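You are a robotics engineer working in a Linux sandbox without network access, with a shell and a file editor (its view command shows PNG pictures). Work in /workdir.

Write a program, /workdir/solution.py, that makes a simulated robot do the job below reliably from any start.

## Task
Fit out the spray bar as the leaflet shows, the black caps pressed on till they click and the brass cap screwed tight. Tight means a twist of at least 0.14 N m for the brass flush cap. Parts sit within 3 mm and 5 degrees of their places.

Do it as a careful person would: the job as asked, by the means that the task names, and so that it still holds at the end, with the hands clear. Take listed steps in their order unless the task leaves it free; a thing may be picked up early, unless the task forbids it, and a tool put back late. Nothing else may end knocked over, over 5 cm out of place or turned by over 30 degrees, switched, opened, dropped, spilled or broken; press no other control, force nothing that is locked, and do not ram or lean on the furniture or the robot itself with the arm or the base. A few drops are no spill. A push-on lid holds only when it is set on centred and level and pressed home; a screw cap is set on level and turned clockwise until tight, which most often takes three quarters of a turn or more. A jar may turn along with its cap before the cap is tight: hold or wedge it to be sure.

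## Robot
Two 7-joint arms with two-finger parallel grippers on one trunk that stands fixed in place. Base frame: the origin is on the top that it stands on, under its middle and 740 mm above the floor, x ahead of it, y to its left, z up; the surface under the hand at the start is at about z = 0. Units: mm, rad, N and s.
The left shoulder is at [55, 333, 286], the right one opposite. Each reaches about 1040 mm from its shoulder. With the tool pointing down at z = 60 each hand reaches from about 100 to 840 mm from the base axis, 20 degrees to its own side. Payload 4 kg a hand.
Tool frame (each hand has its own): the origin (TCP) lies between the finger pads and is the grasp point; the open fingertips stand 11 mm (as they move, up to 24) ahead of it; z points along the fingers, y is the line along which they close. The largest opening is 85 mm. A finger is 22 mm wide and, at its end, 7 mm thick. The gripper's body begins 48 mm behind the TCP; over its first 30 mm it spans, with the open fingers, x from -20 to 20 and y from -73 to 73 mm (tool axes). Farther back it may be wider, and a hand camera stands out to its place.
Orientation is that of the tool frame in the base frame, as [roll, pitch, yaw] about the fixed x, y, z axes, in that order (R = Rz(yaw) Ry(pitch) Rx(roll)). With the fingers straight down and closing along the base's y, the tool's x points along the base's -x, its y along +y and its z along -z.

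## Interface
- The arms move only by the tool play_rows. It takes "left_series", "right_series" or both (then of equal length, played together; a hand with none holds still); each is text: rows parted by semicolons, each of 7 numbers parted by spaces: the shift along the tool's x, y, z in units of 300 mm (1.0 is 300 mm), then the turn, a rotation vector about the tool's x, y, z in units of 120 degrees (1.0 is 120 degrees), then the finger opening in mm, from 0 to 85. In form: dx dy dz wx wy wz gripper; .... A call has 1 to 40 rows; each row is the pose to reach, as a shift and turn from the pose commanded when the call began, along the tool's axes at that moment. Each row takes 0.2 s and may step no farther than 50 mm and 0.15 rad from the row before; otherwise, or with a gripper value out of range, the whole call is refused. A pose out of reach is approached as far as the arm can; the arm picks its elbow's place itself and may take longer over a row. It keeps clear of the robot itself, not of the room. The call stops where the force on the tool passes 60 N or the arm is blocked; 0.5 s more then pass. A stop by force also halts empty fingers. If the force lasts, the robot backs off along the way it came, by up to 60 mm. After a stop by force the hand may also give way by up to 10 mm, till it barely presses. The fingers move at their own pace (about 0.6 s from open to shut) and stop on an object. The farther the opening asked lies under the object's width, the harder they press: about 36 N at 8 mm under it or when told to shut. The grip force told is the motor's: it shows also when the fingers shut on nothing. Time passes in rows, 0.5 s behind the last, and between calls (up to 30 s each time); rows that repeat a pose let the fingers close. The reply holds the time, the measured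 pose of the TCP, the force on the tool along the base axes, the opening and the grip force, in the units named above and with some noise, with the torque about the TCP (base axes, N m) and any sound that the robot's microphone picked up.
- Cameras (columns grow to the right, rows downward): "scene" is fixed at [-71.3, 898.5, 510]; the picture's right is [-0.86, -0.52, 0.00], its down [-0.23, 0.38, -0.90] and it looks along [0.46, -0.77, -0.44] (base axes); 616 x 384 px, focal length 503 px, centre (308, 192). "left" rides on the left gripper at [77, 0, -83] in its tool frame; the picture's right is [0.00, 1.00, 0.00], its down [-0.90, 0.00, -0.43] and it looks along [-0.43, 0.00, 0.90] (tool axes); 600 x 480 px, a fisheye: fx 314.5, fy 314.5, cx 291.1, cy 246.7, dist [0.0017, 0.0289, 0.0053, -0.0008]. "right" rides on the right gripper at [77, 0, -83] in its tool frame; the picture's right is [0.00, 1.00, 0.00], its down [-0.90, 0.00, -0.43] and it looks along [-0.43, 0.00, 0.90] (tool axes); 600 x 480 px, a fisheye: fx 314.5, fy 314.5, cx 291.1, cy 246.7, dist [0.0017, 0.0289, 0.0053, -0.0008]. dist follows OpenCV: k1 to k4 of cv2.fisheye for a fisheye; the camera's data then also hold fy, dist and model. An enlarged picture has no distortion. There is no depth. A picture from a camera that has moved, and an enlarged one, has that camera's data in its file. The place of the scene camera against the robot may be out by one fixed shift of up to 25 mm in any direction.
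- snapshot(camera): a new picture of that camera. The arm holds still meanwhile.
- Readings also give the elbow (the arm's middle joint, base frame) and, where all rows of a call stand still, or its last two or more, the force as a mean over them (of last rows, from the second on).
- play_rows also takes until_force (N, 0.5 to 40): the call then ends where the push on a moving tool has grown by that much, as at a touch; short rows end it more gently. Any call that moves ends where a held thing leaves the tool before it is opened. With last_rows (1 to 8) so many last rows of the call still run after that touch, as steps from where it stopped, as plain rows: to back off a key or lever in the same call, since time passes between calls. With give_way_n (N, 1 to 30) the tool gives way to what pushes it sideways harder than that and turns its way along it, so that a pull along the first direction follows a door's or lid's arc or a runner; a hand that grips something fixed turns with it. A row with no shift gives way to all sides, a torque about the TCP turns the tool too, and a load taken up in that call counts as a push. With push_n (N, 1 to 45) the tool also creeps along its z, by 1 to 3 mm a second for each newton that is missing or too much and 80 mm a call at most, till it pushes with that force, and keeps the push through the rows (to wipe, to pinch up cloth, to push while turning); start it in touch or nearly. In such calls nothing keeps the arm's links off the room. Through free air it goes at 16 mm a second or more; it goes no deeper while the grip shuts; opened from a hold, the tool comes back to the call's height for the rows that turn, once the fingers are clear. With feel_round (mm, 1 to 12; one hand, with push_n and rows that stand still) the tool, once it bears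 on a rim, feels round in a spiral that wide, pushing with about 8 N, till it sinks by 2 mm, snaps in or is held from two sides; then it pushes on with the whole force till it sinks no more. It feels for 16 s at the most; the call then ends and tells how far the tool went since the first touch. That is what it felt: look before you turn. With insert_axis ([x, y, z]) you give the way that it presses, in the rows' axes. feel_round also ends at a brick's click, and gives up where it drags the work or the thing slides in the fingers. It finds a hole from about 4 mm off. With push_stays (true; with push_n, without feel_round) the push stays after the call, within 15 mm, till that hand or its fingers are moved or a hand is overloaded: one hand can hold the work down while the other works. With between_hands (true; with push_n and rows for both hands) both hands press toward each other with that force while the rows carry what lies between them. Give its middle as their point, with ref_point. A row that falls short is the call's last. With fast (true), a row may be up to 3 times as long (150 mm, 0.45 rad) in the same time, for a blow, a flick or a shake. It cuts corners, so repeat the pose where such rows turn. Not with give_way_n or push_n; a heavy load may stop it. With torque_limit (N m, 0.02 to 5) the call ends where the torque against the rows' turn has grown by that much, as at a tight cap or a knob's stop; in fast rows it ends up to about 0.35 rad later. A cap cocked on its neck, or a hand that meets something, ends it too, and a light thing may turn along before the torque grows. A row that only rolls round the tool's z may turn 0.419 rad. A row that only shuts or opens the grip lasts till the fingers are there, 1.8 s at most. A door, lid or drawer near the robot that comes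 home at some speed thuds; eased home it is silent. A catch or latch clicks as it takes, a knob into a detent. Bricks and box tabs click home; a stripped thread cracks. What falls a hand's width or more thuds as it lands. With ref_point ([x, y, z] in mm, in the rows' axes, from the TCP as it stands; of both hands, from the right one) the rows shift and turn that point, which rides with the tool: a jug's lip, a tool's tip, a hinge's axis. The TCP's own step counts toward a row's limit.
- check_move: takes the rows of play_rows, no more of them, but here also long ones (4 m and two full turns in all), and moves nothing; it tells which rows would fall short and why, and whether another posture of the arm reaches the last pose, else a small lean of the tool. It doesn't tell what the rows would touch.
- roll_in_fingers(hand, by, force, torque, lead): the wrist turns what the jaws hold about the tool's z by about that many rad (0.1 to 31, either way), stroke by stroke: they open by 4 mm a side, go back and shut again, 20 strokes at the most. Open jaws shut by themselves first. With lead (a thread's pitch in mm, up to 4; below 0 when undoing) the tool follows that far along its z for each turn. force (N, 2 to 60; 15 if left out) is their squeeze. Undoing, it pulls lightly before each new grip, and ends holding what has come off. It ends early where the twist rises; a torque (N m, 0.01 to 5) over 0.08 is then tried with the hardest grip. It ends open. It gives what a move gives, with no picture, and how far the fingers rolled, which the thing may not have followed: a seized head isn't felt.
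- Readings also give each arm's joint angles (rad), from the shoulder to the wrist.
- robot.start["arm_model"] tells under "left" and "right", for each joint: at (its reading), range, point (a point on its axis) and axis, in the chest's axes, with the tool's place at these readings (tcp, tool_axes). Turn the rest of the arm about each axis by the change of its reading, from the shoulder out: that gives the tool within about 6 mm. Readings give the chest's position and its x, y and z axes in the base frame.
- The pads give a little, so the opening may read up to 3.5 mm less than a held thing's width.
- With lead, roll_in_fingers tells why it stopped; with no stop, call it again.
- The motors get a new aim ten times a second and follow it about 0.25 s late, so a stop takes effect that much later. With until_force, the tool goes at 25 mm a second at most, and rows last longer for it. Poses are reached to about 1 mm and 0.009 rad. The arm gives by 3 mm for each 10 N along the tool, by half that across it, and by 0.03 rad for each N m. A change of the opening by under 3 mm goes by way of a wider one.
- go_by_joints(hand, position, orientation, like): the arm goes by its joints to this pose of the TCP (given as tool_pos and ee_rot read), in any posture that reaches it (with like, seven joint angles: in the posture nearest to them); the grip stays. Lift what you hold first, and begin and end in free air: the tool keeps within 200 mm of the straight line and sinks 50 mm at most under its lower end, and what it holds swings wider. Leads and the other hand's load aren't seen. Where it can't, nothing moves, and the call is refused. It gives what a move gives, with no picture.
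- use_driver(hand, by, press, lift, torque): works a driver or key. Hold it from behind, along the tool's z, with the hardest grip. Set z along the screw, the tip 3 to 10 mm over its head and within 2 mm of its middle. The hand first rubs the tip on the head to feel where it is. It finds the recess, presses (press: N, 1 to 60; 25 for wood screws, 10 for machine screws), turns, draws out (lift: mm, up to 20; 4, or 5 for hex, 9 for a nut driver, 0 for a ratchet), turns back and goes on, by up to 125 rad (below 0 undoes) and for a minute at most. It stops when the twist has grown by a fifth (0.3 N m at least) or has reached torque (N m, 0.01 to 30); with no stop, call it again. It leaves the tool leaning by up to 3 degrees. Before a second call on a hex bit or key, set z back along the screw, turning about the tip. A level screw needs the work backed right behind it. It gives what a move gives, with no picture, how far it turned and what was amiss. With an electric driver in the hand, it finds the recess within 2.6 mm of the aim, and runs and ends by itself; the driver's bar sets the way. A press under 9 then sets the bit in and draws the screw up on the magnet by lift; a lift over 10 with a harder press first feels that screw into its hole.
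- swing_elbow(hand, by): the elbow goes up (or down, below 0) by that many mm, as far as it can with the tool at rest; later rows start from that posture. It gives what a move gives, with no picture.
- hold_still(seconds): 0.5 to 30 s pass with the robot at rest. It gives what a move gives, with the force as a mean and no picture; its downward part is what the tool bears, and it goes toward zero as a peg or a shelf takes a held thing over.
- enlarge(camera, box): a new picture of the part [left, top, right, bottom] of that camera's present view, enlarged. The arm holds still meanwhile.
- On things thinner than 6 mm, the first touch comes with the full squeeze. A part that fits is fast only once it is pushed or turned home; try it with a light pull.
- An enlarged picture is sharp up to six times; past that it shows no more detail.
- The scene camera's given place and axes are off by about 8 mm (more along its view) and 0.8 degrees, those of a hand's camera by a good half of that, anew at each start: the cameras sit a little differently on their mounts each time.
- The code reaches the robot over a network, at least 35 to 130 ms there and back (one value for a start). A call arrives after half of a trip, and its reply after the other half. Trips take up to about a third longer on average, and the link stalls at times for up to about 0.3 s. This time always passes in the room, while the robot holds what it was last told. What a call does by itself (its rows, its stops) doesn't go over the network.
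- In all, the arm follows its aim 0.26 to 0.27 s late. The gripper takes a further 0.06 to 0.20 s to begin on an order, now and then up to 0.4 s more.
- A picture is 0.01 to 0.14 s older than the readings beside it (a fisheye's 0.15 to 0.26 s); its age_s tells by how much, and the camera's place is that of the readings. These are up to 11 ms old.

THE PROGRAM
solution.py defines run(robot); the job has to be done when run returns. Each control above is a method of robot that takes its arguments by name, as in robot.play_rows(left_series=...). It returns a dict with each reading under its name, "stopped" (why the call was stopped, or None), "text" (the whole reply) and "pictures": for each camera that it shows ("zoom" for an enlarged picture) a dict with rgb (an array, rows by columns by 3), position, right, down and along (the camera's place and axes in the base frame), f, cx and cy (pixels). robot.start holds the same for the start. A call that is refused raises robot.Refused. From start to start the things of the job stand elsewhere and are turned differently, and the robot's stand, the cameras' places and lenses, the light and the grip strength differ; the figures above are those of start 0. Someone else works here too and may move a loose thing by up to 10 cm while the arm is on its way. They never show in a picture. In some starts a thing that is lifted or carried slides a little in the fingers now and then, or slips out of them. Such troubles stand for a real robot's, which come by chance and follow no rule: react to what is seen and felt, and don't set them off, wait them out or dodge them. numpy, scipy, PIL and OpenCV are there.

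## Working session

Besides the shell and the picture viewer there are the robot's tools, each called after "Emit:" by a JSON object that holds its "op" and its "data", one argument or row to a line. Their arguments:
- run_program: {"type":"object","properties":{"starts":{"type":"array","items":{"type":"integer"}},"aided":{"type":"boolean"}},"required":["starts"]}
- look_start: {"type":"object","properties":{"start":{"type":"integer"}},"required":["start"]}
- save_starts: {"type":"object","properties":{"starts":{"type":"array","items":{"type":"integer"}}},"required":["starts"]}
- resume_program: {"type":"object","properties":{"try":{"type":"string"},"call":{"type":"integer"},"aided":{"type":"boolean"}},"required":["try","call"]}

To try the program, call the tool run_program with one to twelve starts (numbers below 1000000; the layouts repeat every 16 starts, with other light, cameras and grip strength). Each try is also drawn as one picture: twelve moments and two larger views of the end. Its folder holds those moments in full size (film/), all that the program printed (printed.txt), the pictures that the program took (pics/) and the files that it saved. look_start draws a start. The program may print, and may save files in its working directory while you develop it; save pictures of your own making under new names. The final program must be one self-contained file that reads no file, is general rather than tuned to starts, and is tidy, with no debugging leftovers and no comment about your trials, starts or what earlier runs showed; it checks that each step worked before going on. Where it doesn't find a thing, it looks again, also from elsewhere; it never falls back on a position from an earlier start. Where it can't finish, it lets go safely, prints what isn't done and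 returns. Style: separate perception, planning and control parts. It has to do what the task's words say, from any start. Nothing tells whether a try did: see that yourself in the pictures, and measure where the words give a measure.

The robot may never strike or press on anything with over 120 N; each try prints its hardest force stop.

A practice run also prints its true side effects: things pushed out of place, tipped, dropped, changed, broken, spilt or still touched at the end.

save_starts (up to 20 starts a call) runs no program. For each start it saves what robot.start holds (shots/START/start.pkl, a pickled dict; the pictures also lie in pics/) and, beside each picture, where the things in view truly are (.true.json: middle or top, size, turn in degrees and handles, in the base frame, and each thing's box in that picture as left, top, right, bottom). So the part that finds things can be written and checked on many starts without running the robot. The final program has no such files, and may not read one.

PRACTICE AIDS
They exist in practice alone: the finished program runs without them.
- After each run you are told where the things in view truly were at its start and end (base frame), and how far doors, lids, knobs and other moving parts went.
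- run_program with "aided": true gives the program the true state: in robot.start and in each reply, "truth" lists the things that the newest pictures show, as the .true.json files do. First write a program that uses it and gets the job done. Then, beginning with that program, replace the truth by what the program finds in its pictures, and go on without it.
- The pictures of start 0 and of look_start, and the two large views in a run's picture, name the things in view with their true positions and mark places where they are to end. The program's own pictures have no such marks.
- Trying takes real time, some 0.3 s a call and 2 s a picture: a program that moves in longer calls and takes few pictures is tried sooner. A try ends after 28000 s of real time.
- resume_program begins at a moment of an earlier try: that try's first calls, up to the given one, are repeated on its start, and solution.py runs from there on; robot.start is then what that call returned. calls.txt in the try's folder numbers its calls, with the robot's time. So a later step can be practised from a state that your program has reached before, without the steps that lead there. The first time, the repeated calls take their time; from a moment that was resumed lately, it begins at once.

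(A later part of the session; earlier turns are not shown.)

```bash
cd /workdir; sed -n 1,450p src/2_perception.py
```

```text
# ======================================================================================
# Perception: cameras, colours, the bar, the things around it and the parts
# ======================================================================================

def ramp(values, zero, one):
    return np.clip((values - zero) / (one - zero), 0, 1).astype(np.float32)


# How much a pixel looks like a thing, from log red/green (a), log green/blue (b) and log
# brightness (l), each taken against the table's.
LOOKS = {
    "strainer": lambda a, b, l: ramp(a, -0.2, -0.5) * ramp(b, -0.3, -0.1),
    "red tip": lambda a, b, l: ramp(a, 0.25, 0.7),
    "blue tip": lambda a, b, l: ramp(0.55 * a + 0.84 * b, -0.45, -0.75),
    "yellow tip": lambda a, b, l: ramp(b, 0.25, 0.7) * ramp(a, -0.3, -0.1),
    "brass cap": lambda a, b, l: ramp(b, 0.15, 0.45) * ramp(a, -0.3, -0.1),
    "black cap": lambda a, b, l: ramp(np.hypot(a, b), 0.75, 0.55)
    * np.maximum(ramp(l, -0.15, -0.45) * ramp(b, -0.04, -0.16), 0.5 * ramp(l, -0.55, -0.95)),
    "white": lambda a, b, l: ramp(b, -0.08, -0.18) * ramp(l, -0.6, -0.3) * ramp(a, -0.4, -0.25),
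    "table": lambda a, b, l: ramp(np.hypot(a, b), 0.2, 0.1) * ramp(l, -1.0, -0.7),
}
YELLOW_BEYOND_BRASS = 0.83


def log_colours(rgb):
    r, g, b = cv2.split(np.log(cv2.GaussianBlur(rgb.astype(np.float32), (0, 0), 0.8) + 4))
    return np.dstack([r - g, g - b, g])


def sample(image, pixels, outside=0.0):
    """The image's values at pixels of shape (..., 2)."""
    flat = np.asarray(pixels, np.float32).reshape(-1, 2)
    grid = np.vstack([flat, np.zeros((-len(flat) % 512 or 512, 2), np.float32)]).reshape(-1, 512, 2)
    values = cv2.remap(image, grid, None, cv2.INTER_LINEAR, borderValue=(outside,) * 4)
    return values.reshape(-1, *image.shape[2:])[:len(flat)].reshape(*np.shape(pixels)[:-1], *image.shape[2:])


class Camera:
    """What is learnt about a hand camera: how it sits on its mount and how it sees the table."""

    def __init__(self, picture):
        self.lens = {key: picture[key] for key in ("f", "fy", "cx", "cy", "dist", "model") if key in picture}
        self.size = np.array(picture["rgb"].shape[1::-1])
        self.mount = np.zeros(6)
        self.table_tints = []

    def learn_table(self, rgb):
        """Takes the commonest colour of a wide picture from above for the table's."""
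        colours = log_colours(rgb)[:len(rgb) // 2:3, ::3].reshape(-1, 3)
        colours = colours[colours[:, 2] > np.percentile(colours[:, 2], 30)]
        tint = np.array([np.median(colours[:, 0]), np.percentile(colours[:, 1], 70)])
        for _ in range(4):
            tint = np.median(colours[np.linalg.norm(colours[:, :2] - tint, axis=1) < 0.1, :2], axis=0)
        self.table_tints.append(tint)

    def sight(self, position, rotation):
        """The geometry of the wide picture that it would take from this pose of the tool."""
        right, down, along = (rotation @ CAMERA_AXES).T
        return Sight(dict(self.lens, position=position + rotation @ CAMERA_PLACE,
                          right=right, down=down, along=along), self.mount)


class Sight:
    """The geometry of one picture, corrected for how the camera sits on its mount."""

    def __init__(self, picture, mount):
        u, _, vt = np.linalg.svd(np.column_stack([picture[k] for k in ("right", "down", "along")]))
        self.given_axes, self.given_place = u @ vt, np.array(picture["position"], float)
        self.focal = np.array([picture["f"], picture.get("fy", picture["f"])])
        self.centre = np.array([picture["cx"], picture["cy"]]) - 0.5
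        self.dist = np.array(picture["dist"]) if picture.get("model") == "fisheye" else None
        self.tool_rotation = self.given_axes @ CAMERA_AXES.T
        self.tool_position = self.given_place - self.tool_rotation @ CAMERA_PLACE
        self.remount(mount)

    def remount(self, mount):
        self.place = self.given_place + self.given_axes @ mount[:3]
        self.axes = self.given_axes @ turn(mount[3:])

    def _bend(self, angle):
        return 1 + sum(k * angle ** (2 * i + 2) for i, k in enumerate(self.dist))

    def project(self, points):
        q = (points - self.place) @ self.axes
        if self.dist is None:
            return self.centre + self.focal * q[..., :2] / np.maximum(q[..., 2:], 1.0)
        r = np.linalg.norm(q[..., :2], axis=-1, keepdims=True) + 1e-9
        angle = np.minimum(np.arctan2(r, q[..., 2:]), 1.6)
        return self.centre + self.focal * q[..., :2] * angle * self._bend(angle) / r

    def rays(self, pixels):
        q = (pixels - self.centre) / self.focal
        if self.dist is None:
            return unit(np.concatenate([q, np.ones_like(q[..., :1])], -1)) @ self.axes.T
        angle = bent = np.linalg.norm(q, axis=-1, keepdims=True) + 1e-12
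        for _ in range(10):
            angle = bent / self._bend(angle)
        return np.concatenate([q * np.sin(angle) / bent, np.cos(angle)], -1) @ self.axes.T

    def on_plane(self, pixels, z):
        rays = self.rays(pixels)
        return self.place + rays * (z - self.place[2]) / np.minimum(rays[..., 2:], -1e-3)

    def scale(self, point):
        """Pixels per mm at the point."""
        return self.focal[0] / np.linalg.norm(point - self.place)

    def in_tool(self, points):
        return (points - self.tool_position) @ self.tool_rotation


class View(Sight):
    """A picture from a hand camera, with its hand's opening and the other hand's blocks."""

    def __init__(self, picture, camera, opening, other_hand=()):
        super().__init__(picture, camera.mount)
        self.rgb, self.camera, self.opening, self.other_hand = picture["rgb"], camera, opening, list(other_hand)
        self.size = np.array(self.rgb.shape[1::-1])
        self.tone = np.log(cv2.GaussianBlur(self.rgb.astype(np.float32), (0, 0), 0.7) + 14)
        colours = log_colours(self.rgb)
        tint = np.median(camera.table_tints, axis=0)
        on_table = np.linalg.norm(colours[..., :2] - tint, axis=2) < 0.1
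        brightness = np.percentile(colours[on_table, 2] if on_table.mean() > 0.1 else colours[..., 2], 70)
        self.colours = colours - np.r_[tint, brightness].astype(np.float32)
        self._looks = {}

    @cached_property
    def fingers(self):
        return self.hand_cover().astype(np.float32)

    def looks(self, kind):
        if kind not in self._looks:
            self._looks[kind] = LOOKS[kind](*cv2.split(self.colours))
        return self._looks[kind]

    def within(self, pixels, margin=0):
        return np.all((pixels >= margin) & (pixels <= self.size - 1 - margin), axis=-1)

    def cover(self, bodies, grow=0):
        """The pixels that convex bodies, given by their corners, take up."""
        mask = np.zeros(self.rgb.shape[:2], np.uint8)
        for body in bodies:
            if self.dist is None:
                parts = [body]
            else:
                # Straight edges bend in a fisheye, so the body is drawn as many small cells.
                parts = [body] if np.ptp(body, axis=0).max() < 70 else split_body(body)
            for points in parts:
                if ((points - self.place) @ self.axes[:, 2]).max() > 0:
                    pixels = np.clip(self.project(points), -3000, 3000)
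                    cv2.fillConvexPoly(mask, cv2.convexHull(pixels.round().astype(np.int32)), 1)
        return cv2.dilate(mask, disc(grow)) > 0

    def hand_cover(self, grow=0):
        blocks = finger_blocks(self.opening) + [PALM]
        return self.cover([b @ self.tool_rotation.T + self.tool_position for b in blocks], grow)

    def open_pixels(self, bodies=(), grow=3):
        """The pixels that show neither the hands, nor the lens's dark corners, nor these bodies."""
        rows, columns = np.indices(self.rgb.shape[:2])
        lit = np.hypot(columns - self.centre[0], rows - self.centre[1]) < 1.1 * self.focal[0]
        return lit & ~self.hand_cover(12) & ~self.cover(self.other_hand + list(bodies), grow)


def disc(radius):
    size = 2 * int(round(radius)) + 1
    return cv2.getStructuringElement(cv2.MORPH_ELLIPSE, (size, size))


def split_body(vertices, pieces=6):
    """Small triangles that make up the surface of a convex body."""
    steps = [(i, j) for i in range(pieces) for j in range(pieces - i)]
    cells = np.array([[(i, j), (i + 1, j), (i, j + 1)] for i, j in steps]
                     + [[(i + 1, j + 1), (i + 1, j), (i, j + 1)] for i, j in steps if i + j < pieces - 1]) / pieces
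    return [a + cell @ [b - a, c - a] for a, b, c in vertices[ConvexHull(vertices).simplices] for cell in cells]


# ---- The bar, the racks and the leaflet, found in plan views ----

class Plan:
    """A grid over the table on to which pictures are laid."""

    CELL = 4.0
    XS, YS = np.arange(-160, 900, CELL), np.arange(-800, 800, CELL)

    @classmethod
    def lay(cls, view, image, z):
        x, y = np.meshgrid(cls.XS, cls.YS, indexing="ij")
        return sample(image.astype(np.float32), view.project(np.dstack([x, y, np.full(x.shape, z)])))

    @classmethod
    def standing_out(cls, views, z, look=None):
        """-1 where any view shows the table in a cell; else up to +1 where one shows the look, or anything."""
        thing, table = 0, 0
        for view in views:
            seen = view.open_pixels()
            thing = np.maximum(thing, cls.lay(view, seen * (view.looks(look) if look else 1), z))
            table = np.maximum(table, cls.lay(view, seen * view.looks("table"), z))
        return thing * (1 - table) - table

    @classmethod
    def read(cls, plan, points):
        return sample(plan, (points[..., 1::-1] - [cls.YS[0], cls.XS[0]]) / cls.CELL)

    @classmethod
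    def best_match(cls, plan, patches, bearings):
        """The pose (x, y, bearing) at which a pattern fits the plan best, and its score up to 1.

        The pattern is made of rectangles (x0, x1, y0, y1, weight) in the thing's own axes.
        """
        points, weights = [], []
        for x0, x1, y0, y1, weight in patches:
            grid = corners(*(np.linspace(a, b, int(abs(b - a) / 3) + 2) for a, b in ((x0, x1), (y0, y1))), (0,))
            points.append(grid)
            weights.append(np.full(len(grid), weight / len(grid)))
        points, weights = np.vstack(points), np.concatenate(weights)
        weights /= np.abs(weights).sum()
        half = int(np.linalg.norm(points, axis=1).max() / cls.CELL) + 1
        best, start = -np.inf, None
        for bearing in bearings:
            kernel = np.zeros((2 * half + 1, 2 * half + 1), np.float32)
            cells = np.round(points @ about_z(bearing).T / cls.CELL).astype(int) + half
            np.add.at(kernel, (cells[:, 0], cells[:, 1]), weights)
            _, score, _, (j, i) = cv2.minMaxLoc(cv2.filter2D(plan, -1, kernel, borderType=cv2.BORDER_CONSTANT))
            if score > best:
                best, start = score, np.array([cls.XS[i], cls.YS[j], bearing])

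        def score_at(pose):
            return cls.read(plan, points @ about_z(pose[2]).T + pose * [1, 1, 0]) @ weights

        for step in (2.0, 1.0, 1.0, 0.5):
            start = max((start + d * step * [1, 1, 0.008] for d in corners(*[(-1, 0, 1)] * 3)), key=score_at)
        return start, score_at(start)


HALF_TURN = np.radians(np.arange(0, 180, 3))


def find_bar(views):
    """The bar from its row of six brass ports, or None. Its two ends are not told apart yet."""
    patches = []
    for x in (np.arange(6) - 2.5) * Bar.PITCH:
        patches += [(x - 9, x + 9, -9, 9, 1.0), (x - 9, x + 9, 22, 26, -0.25), (x - 9, x + 9, -26, -22, -0.25)]
    patches += [(x - 4, x + 4, -9, 9, -0.5) for x in (np.arange(5) - 2) * Bar.PITCH]
    found = []
    for view in views:
        brass = cv2.morphologyEx(view.looks("brass cap"), cv2.MORPH_CLOSE, disc(5))
        plan = Plan.lay(view, (2 * brass - 1) * view.open_pixels(), 56)
        found.append(Plan.best_match(plan, patches, HALF_TURN))
    (x, y, bearing), score = max(found, key=lambda f: f[1])
    if score < 0.6:
        return None

    # The brass inlet can pass for a port, so the feet decide where the row begins.
    plan = Plan.standing_out(views, 4)
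    toes = corners(np.r_[-90:-69:4, 70:91:4], np.r_[-36:-25:5, 26:37:5], (0,))
    bars = [Bar(*(level(bearing)[:2] * shift * Bar.PITCH + [x, y]), bearing) for shift in (0, -1, 1)]
    return max(bars, key=lambda bar: Plan.read(plan, bar.place(toes)).mean())


def find_leaflet(views):
    """The pose of the leaflet's front edge, or None."""
    half = LEAFLET_WIDTH / 2
    patches = [(-half + 2, half - 2, 2, 14, 1.5), (-half + 20, half - 20, 14, 110, 1.0), (-half, half, -14, -2, -1.5)]
    for side in (-1, 1):
        patches += [(side * (half + x0), side * (half + x1), y0, y1, weight) for x0, x1, y0, y1, weight in
                    ((-14, -2, 2, 20, 0.6), (2, 14, 0, 20, -0.6), (40, 80, 5, 40, -0.4))]
    pose, score = Plan.best_match(Plan.standing_out(views, 2), patches, np.radians(np.arange(-180, 1, 2)))
    return pose if score > 0.58 else None


def find_far_edge(views, leaflet):
    """The pose of the table's edge behind the leaflet; that of the leaflet's back if it is not seen."""
    plan = Plan.standing_out(views, 0)
    strip = corners(np.r_[-900:-220:6, 226:901:6], (3, 7, 12), (0,))

    def contrast(pose):
        beyond, before = (Plan.read(plan, strip * [1, side, 0] @ about_z(pose[2]).T + pose * [1, 1, 0]) for side in (1, -1))
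        return np.mean(np.clip(beyond, 0, 1) * np.clip(-before, 0, 1) - np.clip(-beyond, 0, 1))

    def behind(depth, skew):
        return leaflet + depth * level(leaflet[2] + np.pi / 2) + [0, 0, skew]

    best = max((behind(depth, skew) for depth in range(180, 330, 3) for skew in np.arange(-0.2, 0.2, 0.008)), key=contrast)
    return best if contrast(best) > 0.04 else behind(LEAFLET_DEPTH, 0)


def find_table(views, far_edge):
    """The table top as a solid: the rectangle of its colour that lies before the far edge."""
    plan = Plan.standing_out(views, 0)
    along, depth = np.arange(-1400, 1401, Plan.CELL), np.arange(0, -1000, -Plan.CELL)
    place = lambda points: points @ about_z(far_edge[2]).T + far_edge * [1, 1, 0]
    cells = Plan.read(plan, place(corners(along, depth, (0,)))).reshape(len(along), len(depth))

    def first_gap(lines):
        """How many of the lines pass before one that shows hardly any table."""
        table, other = (lines < -0.5).sum(1), (lines > 0.5).sum(1)
        return np.argmax(np.r_[(other > 15) & (table < 0.1 * other), True][30:]) + 29

    middle = len(along) // 2
    ends = along[middle - first_gap(cells[middle::-1, :150])], along[middle + first_gap(cells[middle:, :150])]
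    near = depth[first_gap(cells[(along > ends[0]) & (along < ends[1])].T)]
    return Solid(place(corners(ends, (near, 0), (-100, 200))))


def find_racks(views, others):
    """The poses of the white racks, apart from the other solids."""
    x, y, height = RACK_LENGTH / 2, RACK_WIDTH / 2, np.mean(RACK_HEIGHTS)
    patches = [(-x + 2, x - 2, -y + 2, y - 2, 2.0), (-x, x, y + 2, y + 10, -1.0), (-x, x, -y - 10, -y - 2, -1.0),
               (x + 2, x + 10, -y, y, -0.3), (-x - 10, -x - 2, -y, y, -0.3)]
    plan = Plan.standing_out(views, height, "white")
    cells = corners(Plan.XS, Plan.YS, (height - 1,))
    racks, taken = [], list(others)
    for _ in range(3):
        for solid in taken:
            plan[solid.distance(cells).reshape(plan.shape) < 3] = 0
        pose, score = Plan.best_match(plan, patches, HALF_TURN)
        if score < 0.55:
            break
        racks.append(pose)
        taken = [rack_solid(*pose)]
    return racks


def has_moved(view, surface, hidden_by):
    """Whether the table shows at points that lay on a white thing."""
    pixels = view.project(surface)
    seen = sample(view.open_pixels(hidden_by).astype(np.float32), pixels) > 0.99
    seen &= unit(surface - view.place)[:, 2] < -0.55
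    return seen.sum() >= 8 and sample(view.looks("table"), pixels[seen]).mean() > 0.3


# ---- Calibrating a hand camera on the bar's ports ----

def port_scores(view, centre, shifts):
    """How well the rims of a port at the centre, shifted in the picture, lie on edges."""
    grey = view.tone[..., :2].mean(2)
    slope = np.dstack([cv2.Sobel(grey, -1, 1, 0), cv2.Sobel(grey, -1, 0, 1)])
    total = 0
    for rim in Bar.PORT_RIMS:
        pixels = view.project(lathe([rim], 48) + centre)
        across = unit((np.roll(pixels, 1, 0) - np.roll(pixels, -1, 0))[:, ::-1] * [1, -1])
        total = total + np.sqrt(np.abs((sample(slope, pixels + shifts[:, None]) * across).sum(2))).mean(1)
    return total


def shift_grid(reach, step):
    steps = np.arange(-reach, reach + 1e-6, step)
    return corners(steps, steps, (0,))[:, :2]


def ports_in_view(view, bar, ports):
    outlines = {k: view.project(lathe([(11, 0)], 12) + bar.port(k)) for k in ports}
    return [k for k, pixels in outlines.items()
            if view.within(pixels, 4).all() and sample(view.fingers, pixels).max() == 0]


def measure_ports(view, bar, ports, reach):
    """{port: (pixel of its middle, strength of its rims)} for the ports in view."""
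    ports = ports_in_view(view, bar, ports)
    if not ports:
        return {}
    scale = view.scale(bar.port(ports[len(ports) // 2]))
    shifts = shift_grid(reach * scale, 0.4 * scale)
    scores = {k: port_scores(view, bar.port(k), shifts) for k in ports}
    side = int(round(np.sqrt(len(shifts))))
    together = sum(cv2.dilate(s.reshape(side, side), disc(reach)).ravel() for s in scores.values())
    near = np.linalg.norm(shifts - shifts[together.argmax()], axis=1) < max(0.7 * reach, 2.5) * scale
    found = {}
    for k in ports:
        fine = shifts[near][scores[k][near].argmax()] + shift_grid(0.4 * scale, 0.05 * scale)
        strengths = port_scores(view, bar.port(k), fine)
        found[k] = (view.project(bar.port(k)) + fine[strengths.argmax()], strengths.max())
    return found


def port_likeness(view, bar, port):
    """How dark a port's bore is and how plain its rims are; the flush port has neither."""
    middle = sample(view.tone[..., 1], view.project(lathe([(1, -3), (3, -3)], 12) + bar.port(port)))
    ring = sample(view.tone[..., 1], view.project(lathe([(8.7, 0)], 24) + bar.port(port)))
    scale = view.scale(bar.port(port))
    return np.median(ring) - np.median(middle) + port_scores(view, bar.port(port), shift_grid(scale, scale / 4)).max()


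def orient_bar(views, bar):
    """The bar with its inlet and its flush port told apart in calibrated views, or None if they don't show it."""
    first, last = ([port_likeness(view, bar, port) for view in views if ports_in_view(view, bar, [port])] for port in (0, 5))
    if not first or not last or abs(np.mean(first) - np.mean(last)) < 0.7:
        return None
    return Bar(*bar.origin[:2], bar.bearing + np.pi * (np.mean(last) > np.mean(first)))


def calibrate(views, bar, ports):
    """The camera's mount, the bar as this arm finds it, and the usual misfit in mm."""
    spread = np.array([4, 4, 10, 0.01, 0.01, 0.01])
    guess = np.r_[np.zeros(6), bar.origin[:2], bar.bearing]

    def misfits(x, marks):
        for view in views:
            view.remount(x[:6])
        centres = [Bar(*x[6:]).port(k) for k in range(6)]
        errors = [(v.project(centres[k]) - pixel) / v.scale(centres[k]) for v, k, pixel in marks]
        return np.r_[np.ravel(errors), 0.2 * x[:6] / spread]

    misfit = np.inf
    for reach, tolerance in ((16, 1.5), (8, 0.8), (4, 0.4), (1.6, 0.25)):
        misfits(guess, [])
        marks = [(view, k, pixel) for view in views
                 for k, (pixel, _) in measure_ports(view, Bar(*guess[6:]), ports, reach).items()]
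        if len({id(mark[0]) for mark in marks}) < 3:
            return np.zeros(6), bar, np.inf
        fit = least_squares(misfits, guess, args=(marks,), loss="soft_l1", f_scale=tolerance, x_scale="jac")
        guess, misfit = fit.x, np.percentile(np.abs(fit.fun[:-6]), 80)
    return guess[:6], Bar(*guess[6:]), misfit


# ---- Spotting parts in wide pictures ----

def blobs(mask):
    count, labels, stats, centres = cv2.connectedComponentsWithStats(mask.astype(np.uint8))
    return [(labels == i, centres[i], stats[i, cv2.CC_STAT_AREA]) for i in range(1, count)
            if stats[i, cv2.CC_STAT_AREA] >= 12]


def spot_parts(view, usable):
    """Parts among the pixels usable for their kind, each taken to stand upright on the table."""
    found = []

    def note(kind, pixel, height):
        spot = view.on_plane(pixel, height)
        if unit(spot - view.place)[2] < -0.45:
            found.append(Part(kind, spot * [1, 1, 0]))

    for kind in ("strainer", "red tip", "blue tip", "brass cap"):
        whole = cv2.morphologyEx(view.looks(kind), cv2.MORPH_CLOSE, disc(1)) > 0.5
        for blob, pixel, area in blobs(whole & usable[kind]):
            area = area / view.scale(view.on_plane(pixel, 15)) ** 2
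            if not 90 < area < 1400:
                continue
            if kind == "brass cap" and np.percentile(view.colours[blob, 1], 75) > YELLOW_BEYOND_BRASS:
                note("yellow tip", pixel, 12)
            else:
                note(kind, pixel, 23 if kind == "strainer" else 12)

    # A black cap is the core of a dark patch that, with its hole filled, is as thick as a cap and no larger.
    dark = (view.looks("black cap") > 0.6) & usable["black cap"]
    dark = binary_fill_holes(cv2.morphologyEx(dark.astype(np.uint8), cv2.MORPH_CLOSE, disc(2)))
    dark &= ~((view.looks("blue tip") > 0.9) & (view.colours[..., 2] > -1.6))
```

```bash
cd /workdir; sed -n 451,870p src/2_perception.py
```

```text
    depth = cv2.distanceTransform(dark.astype(np.uint8), cv2.DIST_L2, 5)
    rows, columns = np.nonzero(depth > 2)
    reach = np.linalg.norm(view.on_plane(np.c_[columns, rows].astype(float), 13) - view.place, axis=1)
    thickness = np.zeros(depth.shape, np.float32)
    thickness[rows, columns] = depth[rows, columns] * reach / view.focal[0]
    for blob, _, area in blobs(cv2.dilate((thickness > 8.5).astype(np.uint8), disc(2))):
        core = np.argwhere(blob & (thickness > 0.85 * thickness[blob].max()))[:, ::-1].mean(0)
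        if thickness[blob].max() < 23 and area / view.scale(view.on_plane(core, 13)) ** 2 < 1500:
            note("black cap", core, 13)
    return found


def has_table_around(view, part, usable):
    pixels = view.project(lathe([(34, 0), (44, 0)], 16) + part.foot)
    seen = sample(usable.astype(np.float32), pixels) > 0.99
    return seen.sum() < 8 or sample(view.looks("table"), pixels[seen]).mean() > 0.5


# ---- Fitting a part's shape to close pictures ----

Fit = namedtuple("Fit", "part quality")
Edges = namedtuple("Edges", "local pixels across on_outline")
PLAIN_FIT = 0.5


def part_edges(view, part, count):
    """Points on a part's outline and rims that the view can see, with their normals."""
    shape = part.shape
    hulls = []
    for piece in shape.pieces:
        pixels = view.project(part.place(piece))
        order = cv2.convexHull(pixels.astype(np.float32), returnPoints=False)[:, 0]
        sides = np.roll(pixels[order], -1, 0) - pixels[order]
        hulls.append((piece[order], pixels[order], np.linalg.norm(sides, axis=1), unit(sides[:, ::-1] * [1, -1])))
    spacing = max(hull[2].sum() for hull in hulls) / count
    local, across, on_outline = [], [], []
    for index, (points, _, lengths, normals) in enumerate(hulls):
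        ends = np.r_[0, np.cumsum(lengths)]
        along = np.arange(spacing / 2, ends[-1], spacing)
        k = np.searchsorted(ends, along) - 1
        share = ((along - ends[k]) / lengths[k])[:, None]
        marks = points[k] * (1 - share) + np.roll(points, -1, 0)[k] * share
        pixels = view.project(part.place(marks))
        free = np.ones(len(marks), bool)
        for _, vertices, _, outward in hulls[:index] + hulls[index + 1:]:
            free &= (pixels @ outward.T - (vertices * outward).sum(1)).max(1) > 0
        local.append(marks[free])
        across.append(normals[k][free])
        on_outline.append(np.full(free.sum(), index >= len(hulls) - len(shape.coloured)))

    eye = (view.place - part.foot) @ frame_along(part.axis)
    for radius, height in shape.rims:
        marks = lathe([(radius, height)], max(12, int(0.6 * count * radius / shape.radius)))
        pixels = view.project(part.place(marks))
        path = marks[:, None] + unit(eye - marks)[:, None] * np.arange(0.8, 36, 0.8)[:, None]
        inner = np.min([(pixels @ outward.T - (vertices * outward).sum(1)).max(1)
                        for _, vertices, _, outward in hulls], axis=0) < -0.7 * view.scale(part.middle)
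        free = inner & ~shape.contains(path).any(1)
        local.append(marks[free])
        across.append(unit((np.roll(pixels, 1, 0) - np.roll(pixels, -1, 0))[:, ::-1] * [1, -1])[free])
        on_outline.append(np.zeros(free.sum(), bool))

    local, across, on_outline = np.vstack(local), np.vstack(across), np.concatenate(on_outline)
    points = part.place(local)
    pixels = view.project(points)
    between_pads = np.abs(view.in_tool(points)[:, 1]) < view.opening / 2 - 1
    near_tool = np.linalg.norm(view.in_tool(part.middle)[:2]) < 40 and view.in_tool(part.middle)[2] < 45
    seen = view.within(pixels, 4) & ((sample(view.fingers, pixels) == 0) | (between_pads & near_tool))
    return Edges(local[seen], pixels[seen], across[seen], on_outline[seen])


def seek_edges(view, kind, edges, reach):
    """For each edge point, how many pixels out along its normal the picture's edge lies, and its strength."""
    pad = 4
    steps = np.arange(-np.ceil(2 * reach) - pad, np.ceil(2 * reach) + pad + 1) / 2
    line = edges.pixels[:, None] + steps[:, None] * edges.across[:, None]
    line = np.clip(line, 0, view.size - 1)
    tone, looks = sample(view.tone, line), sample(view.looks(kind), line)
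    contrast = np.linalg.norm(tone[:, pad + 2:-pad + 2] - tone[:, pad - 2:-pad - 2], axis=2)
    fading = np.clip(looks[:, :-2 * pad] - looks[:, 2 * pad:], 0, 1) * edges.on_outline[:, None]
    steps = steps[pad:-pad]
    score = np.sqrt(contrast) * (0.4 + fading) * (1 - 0.25 * (steps / steps[-1]) ** 2)
    row, best = np.arange(len(score)), score[:, 1:-1].argmax(1) + 1
    before, peak, after = (score[row, best + i] for i in (-1, 0, 1))
    fraction = np.clip(0.5 * (before - after) / np.minimum(before - 2 * peak + after, -1e-6), -1, 1)
    strength = ramp(contrast[row, best], 0.03, 0.15) * (peak >= np.maximum(before, after))
    return steps[best] + fraction / 2, strength


def nudged(part, change):
    """The part shifted by change[:3] and tilted about its middle by change[3:]."""
    axis = unit(frame_along(part.axis) @ np.r_[change[3:], 1])
    return Part(part.kind, part.middle + change[:3] - axis * part.shape.length / 2, axis)


def refine(views, part, prior, reaches=(2.5, 1.6, 1.0, 0.7, 0.6)):
    """Draws a part's edges on to those of the pictures. prior(part) gives what is known
    beforehand, as deviations in units of their spread."""
    for reach in reaches:
        marks = []
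        for view in views:
            edges, scale = part_edges(view, part, 70), view.scale(part.middle)
            if len(edges.local):
                offsets, strength = seek_edges(view, part.kind, edges, max(reach * scale, 1.5))
                noise = np.hypot(0.5, 2.0 / scale) * max(1, reach)
                marks.append((view, edges, edges.pixels + offsets[:, None] * edges.across, strength, scale, noise))
        if not marks:
            return part
        start, basis = part, frame_along(part.axis)

        def misfits(change):
            moved = nudged(start, change)
            spin = np.cross(start.axis, moved.axis)
            axes = turn(spin) @ basis
            return [((v.project(e.local @ axes.T + moved.foot) - target) * e.across).sum(1) / scale
                    for v, e, target, _, scale, _ in marks], prior(moved)

        change = np.zeros(5)
        flat = lambda pair: np.concatenate(pair[0] + [pair[1]])
        base = misfits(change)
        slopes = np.column_stack([(flat(misfits(d)) - flat(base)) / d.sum() for d in np.diag([0.1] * 3 + [0.005] * 2)])
        noise = np.concatenate([np.full(len(m[3]), m[5]) for m in marks])
        strength = np.concatenate([m[3] for m in marks])
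        for _ in range(4):
            errors = (flat(base) + slopes @ change)[:len(noise)]
            weights = np.r_[np.sqrt(strength / (1 + (errors / (0.4 * noise)) ** 2)) / noise, np.ones(len(base[1]))]
            change = -np.linalg.lstsq(slopes * weights[:, None], flat(base) * weights, rcond=None)[0]
        part = nudged(start, change)
    return part


def fit_quality(view, part):
    """From 0 to 1: how well the part's edges and its colour agree with the picture."""
    edges, scale = part_edges(view, part, 70), view.scale(part.middle)
    if len(edges.local) < 20:
        return 0.0
    offsets, strength = seek_edges(view, part.kind, edges, max(1.0 * scale, 2.5))
    on_edge = np.mean(strength * ramp(np.abs(offsets), max(0.7 * scale, 1.6), max(0.3 * scale, 0.8)))
    body = view.cover([part.place(piece) for piece in part.shape.coloured]) & (view.fingers == 0)
    coloured = view.looks(part.kind)[body].mean() if body.any() else 0.0
    return float(on_edge * ramp(coloured, 0.15, 0.6))


def slide_on_to_colour(view, part, reach):
    """The pixel shift that lays the part best on its colour, and how well it lies there."""
    scale = view.scale(part.middle)
    half = 2 * int(part.shape.length + reach)
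    grid = np.dstack(np.meshgrid(*[np.arange(-half, half + 1)] * 2))
    centre = view.project(part.middle)
    picture = sample((view.looks(part.kind) - 0.5) * (view.fingers == 0), centre + grid * scale / 2)
    size = 4 * int(part.shape.length) + 1
    body = np.zeros((size, size), np.uint8)
    for piece in part.shape.coloured:
        pixels = (view.project(part.place(piece)) - centre) * 2 / scale + size // 2
        cv2.fillConvexPoly(body, cv2.convexHull(pixels.round().astype(np.int32)), 1)
    pattern = (1.6 * body - 0.6 * cv2.dilate(body, disc(5))).astype(np.float32)
    scores = cv2.matchTemplate(picture.astype(np.float32), pattern, cv2.TM_CCORR)
    _, best, _, at = cv2.minMaxLoc(scores)
    return (np.array(at) - (len(scores) - 1) / 2) * scale / 2, 2 * best / np.abs(pattern).sum()


def resting_prior(start, height_spread, tilt_spread):
    """A part keeps the height and the slope of the resting pose that it started from."""
    def prior(part):
        if abs(start.axis[2]) > 0.9:
            tilt = (part.axis - start.axis)[:2]
        else:
            tilt = (part.axis - start.axis)[2:] / 3
        return np.r_[(part.middle - start.middle) / [30, 30, height_spread], tilt / tilt_spread]
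    return prior


def fit_resting_part(view, kind, spot, floor=0.0, reach=14):
    """The best fits, best first, of a part that rests near the spot at about the floor's height."""
    starts = []
    for part in resting_poses(kind, spot, np.arange(16) * np.pi / 8):
        part = part.moved(np.eye(3), UP * floor)
        shift, score = slide_on_to_colour(view, part, reach)
        moved = view.on_plane(view.project(part.middle) + shift, part.middle[2]) - part.middle
        starts.append((score, part.moved(np.eye(3), moved)))
    best = max(score for score, _ in starts)
    chosen = starts[:2] + sorted(starts[2:], key=lambda s: -s[0])[:6]
    fits = []
    for score, start in chosen:
        if score > best - 0.25:
            part = refine([view], start, resting_prior(start, 3.0, 0.01))
            fits.append(Fit(part, fit_quality(view, part)))
    return sorted(fits, key=lambda fit: -fit.quality)


def fit_held_part(view, expected):
    """The fit of a part between the pads, which may have slid or swung from where it is expected."""
    tool = view.tool_rotation

    def prior(part):
        shift, tilt = (part.middle - expected.middle) @ tool, (part.axis - expected.axis) @ tool
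        return np.r_[shift[[0, 2]] / 2.5, view.in_tool(part.middle)[1] / 0.5, tilt[1] / 0.01, tilt[[0, 2]] / 0.1]

    starts = []
    for swing in np.radians([0, -8, 8, -17, 17, -28, 28, -40, 40]):
        axis = turn(tool[:, 1] * swing) @ expected.axis
        part = Part(expected.kind, expected.middle - axis * expected.shape.length / 2, axis)
        shift, score = slide_on_to_colour(view, part, 10)
        ray = view.rays(view.project(part.middle) + shift)
        across = ray * ((part.middle - view.place) @ ray) + view.place - part.middle
        starts.append((score, part.moved(np.eye(3), tool[:, [0, 2]] @ (across @ tool)[[0, 2]])))
    fits = []
    for start in [expected] + [part for _, part in sorted(starts, key=lambda s: -s[0])[:3]]:
        part = refine([view], start, prior, (1.5, 1.2, 1.0, 0.7, 0.6, 0.5))
        fits.append(Fit(part, fit_quality(view, part)))
    best = max(fits, key=lambda fit: fit.quality)
    return fits[0] if fits[0].quality > best.quality - 0.03 else best


def two_view_fit(views, part, floors):
    """The part as all the views place it; it is set on a floor if it plainly rests there."""
    def loose(other):
        return np.r_[(other.middle - part.middle) / 10, (other.axis - part.axis) / 0.15]

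    free = refine(views, part, loose) if len(views) > 1 else part
    if min(fit_quality(view, free) for view in views) < PLAIN_FIT - 0.15:
        free = part
    rests = [rest.moved(np.eye(3), UP * floor) for floor in floors
             for rest in resting_poses(part.kind, free.middle, [bearing_of(free.axis)])
             if rest.axis @ free.axis > np.cos(0.12)]
    rest = min(rests, key=lambda rest: abs(rest.middle[2] - free.middle[2]), default=None)
    first, last = (unit(free.middle - view.place) for view in (views[0], views[-1]))
    doubt = 3.5 if first @ last < np.cos(0.2) else 9.0
    if rest is None or (abs(free.middle[2] - rest.middle[2]) > doubt and free.lowest() > 0):
        return free
    on_ray = views[-1].on_plane(views[-1].project(free.middle), rest.middle[2])
    rest = rest.moved(np.eye(3), on_ray - rest.middle)
    return refine(views[-1:], rest, resting_prior(rest, 0.03, 0.001), (2.0, 1.0, 0.6))


def locate(views, kinds, spot, floors):
    """The fit of the part near the spot: found in the last view, made exact with all of them."""
    fits = [fit for kind in kinds for floor in floors for fit in fit_resting_part(views[-1], kind, spot, floor)]
    best = max(fits, key=lambda fit: fit.quality + 0.06 * (fit.part.axis[2] > 0.9))
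    return Fit(two_view_fit(views, best.part, floors), best.quality)


def sight_held_part(view, expected):
    """The part between the pads as it appears, and the ray to it; None if it can't be made out."""
    fit = fit_held_part(view, expected)
    if fit.quality < PLAIN_FIT - 0.1:
        return None, None
    axis = expected.axis if fit.part.axis @ expected.axis > np.cos(0.06) else fit.part.axis
    return Part(expected.kind, fit.part.middle - axis * expected.shape.length / 2, axis), unit(fit.part.middle - view.place)


def gauge_held_part(view, expected):
    """A part that has been gripped but not lifted, so that its height is known, and by how much
    the picture overstates its distance."""
    part, ray = sight_held_part(view, expected)
    if part is None:
        return expected, 0.0
    excess = float(np.clip((part.middle - expected.middle)[2] / ray[2], -3.5, 3.5))
    return part.moved(np.eye(3), -excess * ray), excess


def follow_held_part(view, expected, excess):
    """Where the part between the pads now is, or None if it can't be made out.

    The picture tells its distance poorly, so that is kept unless the part has plainly slid.
    """
    part, ray = sight_held_part(view, expected)
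    if part is None:
        return None
    shift = part.middle - expected.middle
    along = shift @ ray
    has_slid = np.linalg.norm(shift - along * ray) > 0.7 or abs(along - excess) > 2.5
    return part.moved(np.eye(3), -(excess if has_slid else along) * ray)


def fit_on_port(view, expected):
    """The fit of a part that should stand on a port: its place is known better than its height."""
    def prior(part):
        return np.r_[(part.foot - expected.foot) / [0.15, 0.15, 4.0], part.axis[:2] / 0.02]

    parts = [refine([view], expected.moved(np.eye(3), UP * lift), prior) for lift in (0, 4, 9)]
    return max((Fit(part, fit_quality(view, part)) for part in parts), key=lambda fit: fit.quality)


def is_seated(fit, highest):
    """Whether the part shows on its port, upright and low enough. Black on grey makes the faintest edges."""
    plain = fit.quality > PLAIN_FIT - 0.15 * (fit.part.shape is QUICK_CAP)
    return plain and fit.part.foot[2] < highest + 2.2 and fit.part.axis[2] > np.cos(0.08)


# ---- What is known about the table ----

def lookalikes(kind):
    """The kinds that a wide picture may mistake for each other."""
    golden = ("yellow tip", "brass cap")
    return golden if kind in golden else (kind,)


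def apart(a, b):
    return np.linalg.norm((a.middle - b.middle)[:2])


class Scene:
    """The bar, the things around it, the loose parts and the parts that have been fitted.

    `bars` holds the bar as each hand finds it; the two differ a little.
    """

    def __init__(self):
        self.bar, self.leaflet, self.table = None, None, None
        self.bars = {}
        self.wall, self.racks = [], []
        self.loose = {}
        self.false_alarms = []
        self.fitted = [[] for _ in range(6)]

    def furniture(self):
        solids = [rack_solid(*pose) for pose in self.racks] + ROBOT_SOLIDS
        if self.leaflet is not None:
            solids.append(leaflet_solid(*self.leaflet))
        return solids

    def solids(self, but_part=None, but_port=None):
        solids = self.furniture() + self.wall + [part.solid for part in self.loose if part is not but_part]
        if self.bar is not None:
            solids += [self.bar.body, self.bar.inlet] + self.bar.feet
            for k in range(6):
                if k != but_port:
                    solids += [self.bar.ports[k]] + [part.solid for part in self.fitted[k]]
        return solids

    def floors(self, part):
        """The heights of the surfaces on which a part that was seen about there may rest."""
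        tops = [(rack_solid(*pose), z) for pose in self.racks for z in RACK_HEIGHTS]
        tops += [(solid, solid.high[2]) for solid in [self.bar.body] + self.bar.feet]
        tops += [(solid, z) for solid in self.bar.ports for z in (SEATS[part.shape].rest, SEATS[part.shape].entry)]
        return [0.0] + [z for solid, z in tops if solid.distance(np.array([[*part.middle[:2], solid.low[2] + 3]]))[0] < 3]

    def port_under(self, part):
        """The port on which the part has been set, or None."""
        seated = part.axis[2] > np.cos(0.08) and part.foot[2] < SEATS[part.shape].rest + 3
        return next((k for k in range(6) if seated and np.linalg.norm((self.bar.port(k) - part.foot)[:2]) < 4), None)

    def find_tall_things(self, views):
        leaflet = find_leaflet(views)
        if leaflet is not None:
            far_edge = find_far_edge(views, leaflet)
            self.leaflet, self.wall, self.table = leaflet, [wall_solid(*far_edge)], find_table(views, far_edge)

    def survey(self, views):
        """Finds the leaflet, the wall, the racks and the parts anew."""
        for view in views:
            view.remount(view.camera.mount)
        self.find_tall_things(views)
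        self.racks = []
        self.racks = find_racks(views, self.furniture() + [self.bar.body])
        self.false_alarms = []
        for view in views:
            self.update_parts(view)

    def furniture_has_moved(self, view):
        hidden_by = [solid.vertices for solid in ROBOT_SOLIDS]
        spine = corners(np.linspace(-108, 108, 12), (-4, 4), (min(RACK_HEIGHTS),))
        surfaces = [spine @ about_z(a).T + [x, y, 0] for x, y, a in self.racks]
        if self.leaflet is not None:
            x, y, a = self.leaflet
            surfaces.append(corners(np.linspace(-195, 195, 14), (12,), (20,)) @ about_z(a).T + [x, y, 0])
        return any(has_moved(view, surface, hidden_by) for surface in surfaces)

    def usable_pixels(self, view):
        """For each kind, the pixels in which nothing known could be mistaken for it."""
        hiding = ROBOT_SOLIDS + [part.solid for stack in self.fitted for part in stack]
        if self.leaflet is not None:
            hiding = hiding + [leaflet_solid(*self.leaflet)]
        usable = dict.fromkeys(SHAPES, view.open_pixels([solid.vertices for solid in hiding], 4))
        brass = view.cover([solid.vertices for solid in self.bar.ports + [self.bar.inlet]], 3)
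        dark = view.cover([solid.vertices for solid in self.bar.feet + [self.bar.tube]], 1)
        for kind, mask in (("brass cap", brass), ("yellow tip", brass), ("black cap", dark)):
            usable[kind] = usable[kind] & ~mask
        return usable

    def is_plausible(self, part):
        on_table = self.table is None or self.table.distance(part.middle[None])[0] < -40
        return on_table and not any(apart(part, alarm) < 15 and alarm.kind == part.kind for alarm in self.false_alarms)

    def update_parts(self, view):
        """Merges what a wide picture shows into the loose parts, each kept with its likely error."""
        def error(part):
            ray = part.middle - view.place
            return 0.01 * np.linalg.norm(ray) / unit(ray)[2] ** 2

        usable = self.usable_pixels(view)
        blocked = view.cover([self.bar.body.vertices] + [rack_solid(*pose).vertices for pose in self.racks])
        spotted = [part for part in spot_parts(view, usable)
                   if self.is_plausible(part) and has_table_around(view, part, usable["black cap"] & ~blocked)]
        for known, known_error in list(self.loose.items()):
            twins = [part for part in spotted if part.kind in lookalikes(known.kind)
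                     and apart(part, known) < 14 + error(known) + known_error]
            if twins:
                twin = min(twins, key=lambda part: apart(part, known))
                spotted.remove(twin)
                if error(twin) < 1.2 * known_error or apart(twin, known) > 4 + 2 * error(twin):
                    self.replace(known, twin, error(twin))
            elif error(known) < 8:
                pixels = view.project(known.solid.vertices)
                if sample((usable[known.kind] & ~blocked).astype(np.float32), pixels).min() > 0.99:
                    del self.loose[known]
        self.loose.update({part: error(part) for part in spotted})

    def replace(self, old, new, error):
        self.loose.pop(old, None)
        self.loose[new] = error

    def dismiss(self, part):
        self.loose.pop(part, None)
        self.false_alarms.append(part)
```

```bash
cd /workdir; sed -n 1,300p src/3_planning.py
```

```text
# ======================================================================================
# Planning: reach, clear ways, holds on a part and poses to look from
# ======================================================================================

UPPER_ARM, FOREARM, WRIST = 421.0, 314.0, 309.5
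POINTING_DOWN = np.diag([-1.0, 1.0, -1.0])
ROW_SHIFT, ROW_TURN = 45.0, 0.13
MOST_LEAN = np.radians(68)


class Pose:
    """A pose of the tool. With no lean it points down; a positive lean lifts the camera's side."""

    def __init__(self, position, yaw, lean=0.0, roll=0.0):
        self.position, self.angles = np.array(position, float), np.array([yaw, lean, roll], float)
        self.yaw, self.lean = yaw, lean
        self.rotation = Rotation.from_euler("ZYX", self.angles).as_matrix() @ POINTING_DOWN
        self.wrist = self.position - self.rotation[:, 2] * WRIST

    @classmethod
    def of(cls, position, rotation):
        return cls(position, *Rotation.from_matrix(rotation @ POINTING_DOWN).as_euler("ZYX"))

    @classmethod
    def putting(cls, tool_point, point, yaw, lean=0.0):
        """The pose that brings a point of the tool frame to a point of the room."""
        return cls(point - cls(point, yaw, lean).rotation @ tool_point, yaw, lean)

    def shifted(self, shift):
        return Pose(self.position + shift, *self.angles)

    def raised(self, by):
        return self.shifted(UP * by)

    def at_height(self, z):
        return self.raised(z - self.position[2])

    def angle_to(self, other):
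        return Rotation.from_matrix(self.rotation.T @ other.rotation).magnitude()

    def to_room(self, part):
        return part.moved(self.rotation, self.position)

    def to_tool(self, part):
        return part.moved(self.rotation.T, -self.position @ self.rotation)


def cheapest(options, surcharge):
    """Yields the options (cost, thing) by cost plus surcharge, working out few of the surcharges."""
    ready = []
    for order, (cost, thing) in enumerate(sorted(options, key=lambda option: option[0])):
        while ready and ready[0][0] <= cost:
            yield heapq.heappop(ready)[2]
        extra = surcharge(thing)
        if np.isfinite(extra):
            heapq.heappush(ready, (cost + extra, order, thing))
    while ready:
        yield heapq.heappop(ready)[2]


# ---- Reach ----

Posture = namedtuple("Posture", "span bearing bend pitch twist forearm")


def posture(hand, pose):
    """The arm with its elbow up: its span and bearing from shoulder to wrist; the wrist's bend and how
    much of it is downward, for below 0 the wrist may flip; the hand's twist, which is 0 at the stop
    of the last joint; and the way that the forearm points."""
    reach = pose.wrist - SHOULDERS[hand]
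    span, bearing = np.linalg.norm(reach), bearing_of(reach)
    inner = np.arccos(np.clip((span ** 2 + FOREARM ** 2 - UPPER_ARM ** 2) / (2 * span * FOREARM), -1, 1))
    slope = np.arcsin(reach[2] / span) - inner
    forearm, across = level(bearing) * np.cos(slope) + UP * np.sin(slope), level(bearing + np.pi / 2)
    x, y, z = pose.rotation.T
    pitch = np.cross(forearm, z) @ across
    hinge = np.cross(forearm, z) * np.sign(pitch) + 0.3 * across
    bend, twist = np.arccos(np.clip(forearm @ z, -1, 1)), np.arctan2(-hinge @ x, hinge @ y)
    return Posture(span, bearing, bend, pitch, twist, forearm)


def slack(hand, pose):
    """How far the pose is from the arm's limits: below 0 is out of reach, 1 is at ease."""
    span, bearing, bend, _, twist, _ = posture(hand, pose)
    return min((span - 246) / 40, (725 - span) / 50, (2.0 - bend) / 0.3, (abs(twist) - 0.15) / 0.5,
               (2.5 - SIDE[hand] * bearing) / 0.6, (1.8 + SIDE[hand] * bearing) / 0.5, 1.0)


def strain(hand, *poses, least_slack=0.12):
    """The cost of working at these poses."""
    least = min(slack(hand, pose) for pose in poses)
    if least < least_slack:
        return np.inf
    flipping = 4 * max(0.0, 0.25 - min(posture(hand, pose).pitch for pose in poses))
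    crossing_over = max(0.0, -SIDE[hand] * poses[0].wrist[1] - 150) / 200
    return 0.8 * (1 - least) ** 2 + flipping + crossing_over


def wound_yaw(hand, pose):
    """The pose's yaw, with the whole turns that keep the last joint within its range."""
    _, bearing, _, _, twist, _ = posture(hand, pose)
    near = bearing + SIDE[hand] * (SIDE[hand] * twist % (2 * np.pi))
    return near + wrap(pose.yaw - near)


def turning(hand, start, goal):
    return abs(wound_yaw(hand, goal) - wound_yaw(hand, start))


def hand_for(point, busy):
    """The hand on the point's side; near the middle, the one that is busy already."""
    return busy if abs(point[1]) < 130 else "left" if point[1] > 0 else "right"


# ---- Clearance ----

def skin(block, spacing):
    """Points on the faces of a block given by its corners."""
    points = []
    for a, b, c in block[ConvexHull(block).simplices]:
        count = int(max(np.linalg.norm(b - a), np.linalg.norm(c - a), np.linalg.norm(c - b)) / spacing) + 1
        shares = [(i, j) for i in range(count + 1) for j in range(count + 1 - i)]
        points.append(a + np.array(shares) / count @ [b - a, c - a])
    points = np.vstack([block] + points)
    return points[np.unique(np.round(points / (0.6 * spacing)), axis=0, return_index=True)[1]]


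@lru_cache(maxsize=None)
def hand_skin(opening):
    return np.vstack([skin(block, 8) for block in finger_blocks(opening)] + [skin(block, 22) for block in HAND_BLOCKS])


def tool_skin(opening, held=None):
    points = hand_skin(round(opening))
    return points if held is None else np.vstack([points, held.solid.vertices])


FOREARM_SKIN = lathe([(46, -back) for back in range(0, 270, 30)] + [(60, -280), (60, -340)], 10)


def clearance(hand, pose, points, solids, enough=15.0):
    """The gap between the solids and the forearm or points of the tool frame; far below 0 if these reach the table."""
    points = points @ pose.rotation.T + pose.position
    if points[:, 2].min() < 0.3:
        return -10.0
    points = np.vstack([points, FOREARM_SKIN @ frame_along(posture(hand, pose).forearm).T + pose.wrist])
    gap, low, high = enough, points.min(0) - enough, points.max(0) + enough
    for solid in solids:
        if (solid.low < high).all() and (solid.high > low).all():
            near = points[points[:, 2] < solid.high[2] + enough]
            near = near[((near > solid.low - enough) & (near < solid.high + enough)).all(1)]
            if len(near):
                gap = min(gap, solid.distance(near).min())
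    return gap


def effort(hand, poses, openings, solids, least_gap, least_slack=0.12):
    """The cost of reaching the poses and of how closely the hand passes things there."""
    cost = strain(hand, *poses, least_slack=least_slack)
    if np.isinf(cost):
        return cost
    gap = min(clearance(hand, pose, tool_skin(opening), solids) for pose in poses for opening in openings)
    return np.inf if gap < least_gap else cost + 1.2 * max(0.0, 1 - (gap - least_gap) / 9) ** 2


# ---- Ways ----

def in_rows(curve, shift=ROW_SHIFT):
    """Poses along a curve, a function of 0..1, spaced closely enough to be played as rows."""
    coarse = [curve(s) for s in np.linspace(0, 1, 9)]
    steps = [max(np.linalg.norm(b.position - a.position) / shift, a.angle_to(b) / ROW_TURN)
             for a, b in zip(coarse, coarse[1:])]
    count = max(1, int(np.ceil(8 * max(steps))))
    return [curve(i / count) for i in range(1, count + 1)]


def line(start, goal, shift=ROW_SHIFT, whole_turn=None):
    """The straight way, turning the short way unless the yaw's whole change is given."""
    change = wrap(goal.angles - start.angles)
    if whole_turn is not None:
        change[0] = whole_turn
    return in_rows(lambda s: Pose(start.position + s * (goal.position - start.position),
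                                  *(start.angles + s * change)), shift)


def rolled(start, angle, step):
    """The start, and poses that roll the tool about its own axis from there."""
    angles = np.linspace(0, angle, int(np.ceil(abs(angle) / step)) + 1)
    return [Pose.of(start.position, start.rotation @ about_z(a)) for a in angles]


def beeline(hand, start, goal):
    return line(start, goal, whole_turn=wound_yaw(hand, goal) - wound_yaw(hand, start))


def arc(hand, start, goal, upright=False):
    """The way on which the wrist swings round the shoulder; if upright, with no lean in its middle half."""
    def polar(pose):
        x, y, _ = pose.wrist - SHOULDERS[hand]
        return np.r_[np.hypot(x, y), np.arctan2(y, x), pose.position[2], wound_yaw(hand, pose), pose.angles[1:]]

    first, last = polar(start), polar(goal)

    def curve(s):
        radius, bearing, z, *angles = first + s * (last - first)
        if upright:
            angles[1] = start.lean * max(1 - 4 * s, 0) + goal.lean * max(4 * s - 3, 0)
        wrist = SHOULDERS[hand] + radius * level(bearing)
        return Pose(wrist + Pose(wrist, *angles).rotation[:, 2] * WRIST, *angles).at_height(z)

    return in_rows(curve)


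def ways(hand, start, goal, points, solids):
    """Yields clear ways within reach, the low and straight ones first."""
    gap = min(clearance(hand, start, points, solids), clearance(hand, goal, points, solids), 13.0) - 1.0
    ease = min(slack(hand, start), slack(hand, goal), 0.1) - 0.02
    pitch = min(posture(hand, start).pitch, posture(hand, goal).pitch, 0.2) - 0.08
    routes = [beeline, arc] + ([partial(arc, upright=True)] if max(abs(start.lean), abs(goal.lean)) > 0.3 else [])
    top = max(start.position[2], goal.position[2])
    for height in (None, top, top + 25, top + 60, top + 110, top + 170, max(top + 10, 360.0)):
        first, last = (start, goal) if height is None else (start.at_height(height), goal.at_height(height))
        for route in routes:
            way = route(hand, first, last)
            if first.position[2] > start.position[2] + 1:
                way = line(start, first, 35) + way
            if last.position[2] > goal.position[2] + 1:
                way = way + [last] + line(last, goal, 35)
            if all(slack(hand, pose) > ease and posture(hand, pose).pitch > pitch for pose in way) and \
                    all(clearance(hand, pose, points, solids) > gap for pose in with_halves([start] + way)):
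                yield way


def with_halves(way):
    for a, b in zip(way, way[1:]):
        yield Pose((a.position + b.position) / 2, *(a.angles + wrap(b.angles - a.angles) / 2))
        yield b


# ---- Holding a part and putting it down ----

Grasp = namedtuple("Grasp", "hand pose held width opening")
Placing = namedtuple("Placing", "pose port")
OVER_GRASP, OVER_ENTRY = 35.0, 10.0


def swing(held):
    """The lean of the tool at which a held part stands upright."""
    return np.arctan2(held.axis[0], -held.axis[2])


def centred(held):
    """A part in the tool frame as the shut pads leave it: midway between them."""
    return Part(held.kind, held.foot * [1, 0, 1], held.axis * [1, 0, 1])


def is_square(held):
    """Whether a held part lies flat between the pads, not askew."""
    return abs(held.axis[1]) < 0.05


def free_length(held, width):
    """How far a held part's foot stands out from between the pads."""
    heights = np.arange(0, held.shape.length, 0.1)
    x, _, z = (held.foot + heights[:, None] * held.axis).T
    return heights[((np.abs(x) <= PAD_HALF_WIDTH) & (z <= fingertip(width))).argmax()]


def catching_height(held, width):
    """The height of its foot at which a held part can be let go. Pads that hold a tip by its
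    flange stop on the strainer, and the tip has to drop the rest of the way."""
    seat = SEATS[held.shape]
    return seat.entry - 1.5 if held.shape is TIP and free_length(held, width) < 6 else seat.caught


def lay_pads(kind, lean, axis, band, aside):
    """How the pads best lie on a band of a resting part, whose axis is given in the tool frame:
    the cost and the part in that frame, or None."""
    radius, low, high = band
    shape, tip, up = SHAPES[kind], fingertip(2 * radius), Pose(UP, 0, lean).rotation[2]
    middles = corners(np.arange(-12, 12.1, 0.5), (0,), tip + np.arange(-20, 6.1, 0.5))
    feet = middles - axis * (low + high) / 2

    def on_pads(heights, offsets, inset):
        marks = feet[:, None] + (axis * heights[:, None] + np.cross([0, 1, 0], axis) * offsets[:, None])
        return (np.abs(marks[..., 0]) <= PAD_HALF_WIDTH - inset) & (marks[..., 2] <= tip - inset)

    heights = np.linspace(low, high, 19)
    contact = on_pads(heights, 0 * heights, 2.0).mean(1) * (high - low)
    pad_corners = corners((-PAD_HALF_WIDTH, PAD_HALF_WIDTH), (0,), (tip,))[None] - feet[:, None]
    overhang = np.maximum(low - (pad_corners @ axis).min(1), 0)
    floor = (Part(kind, np.zeros(3), axis).surface @ up).min()
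    allowed = (contact >= min(4.0, 0.95 * (high - low))) & ((pad_corners @ up).min(1) > floor + 1.8)
    for wide, height in shape.profile[shape.profile[:, 0] > radius + 1]:
        offsets = np.linspace(-1, 1, 9) * np.sqrt(wide ** 2 - radius ** 2)
        allowed &= ~on_pads(np.full(9, height), offsets, -1.5).any(1)
    if not allowed.any():
        return None
```

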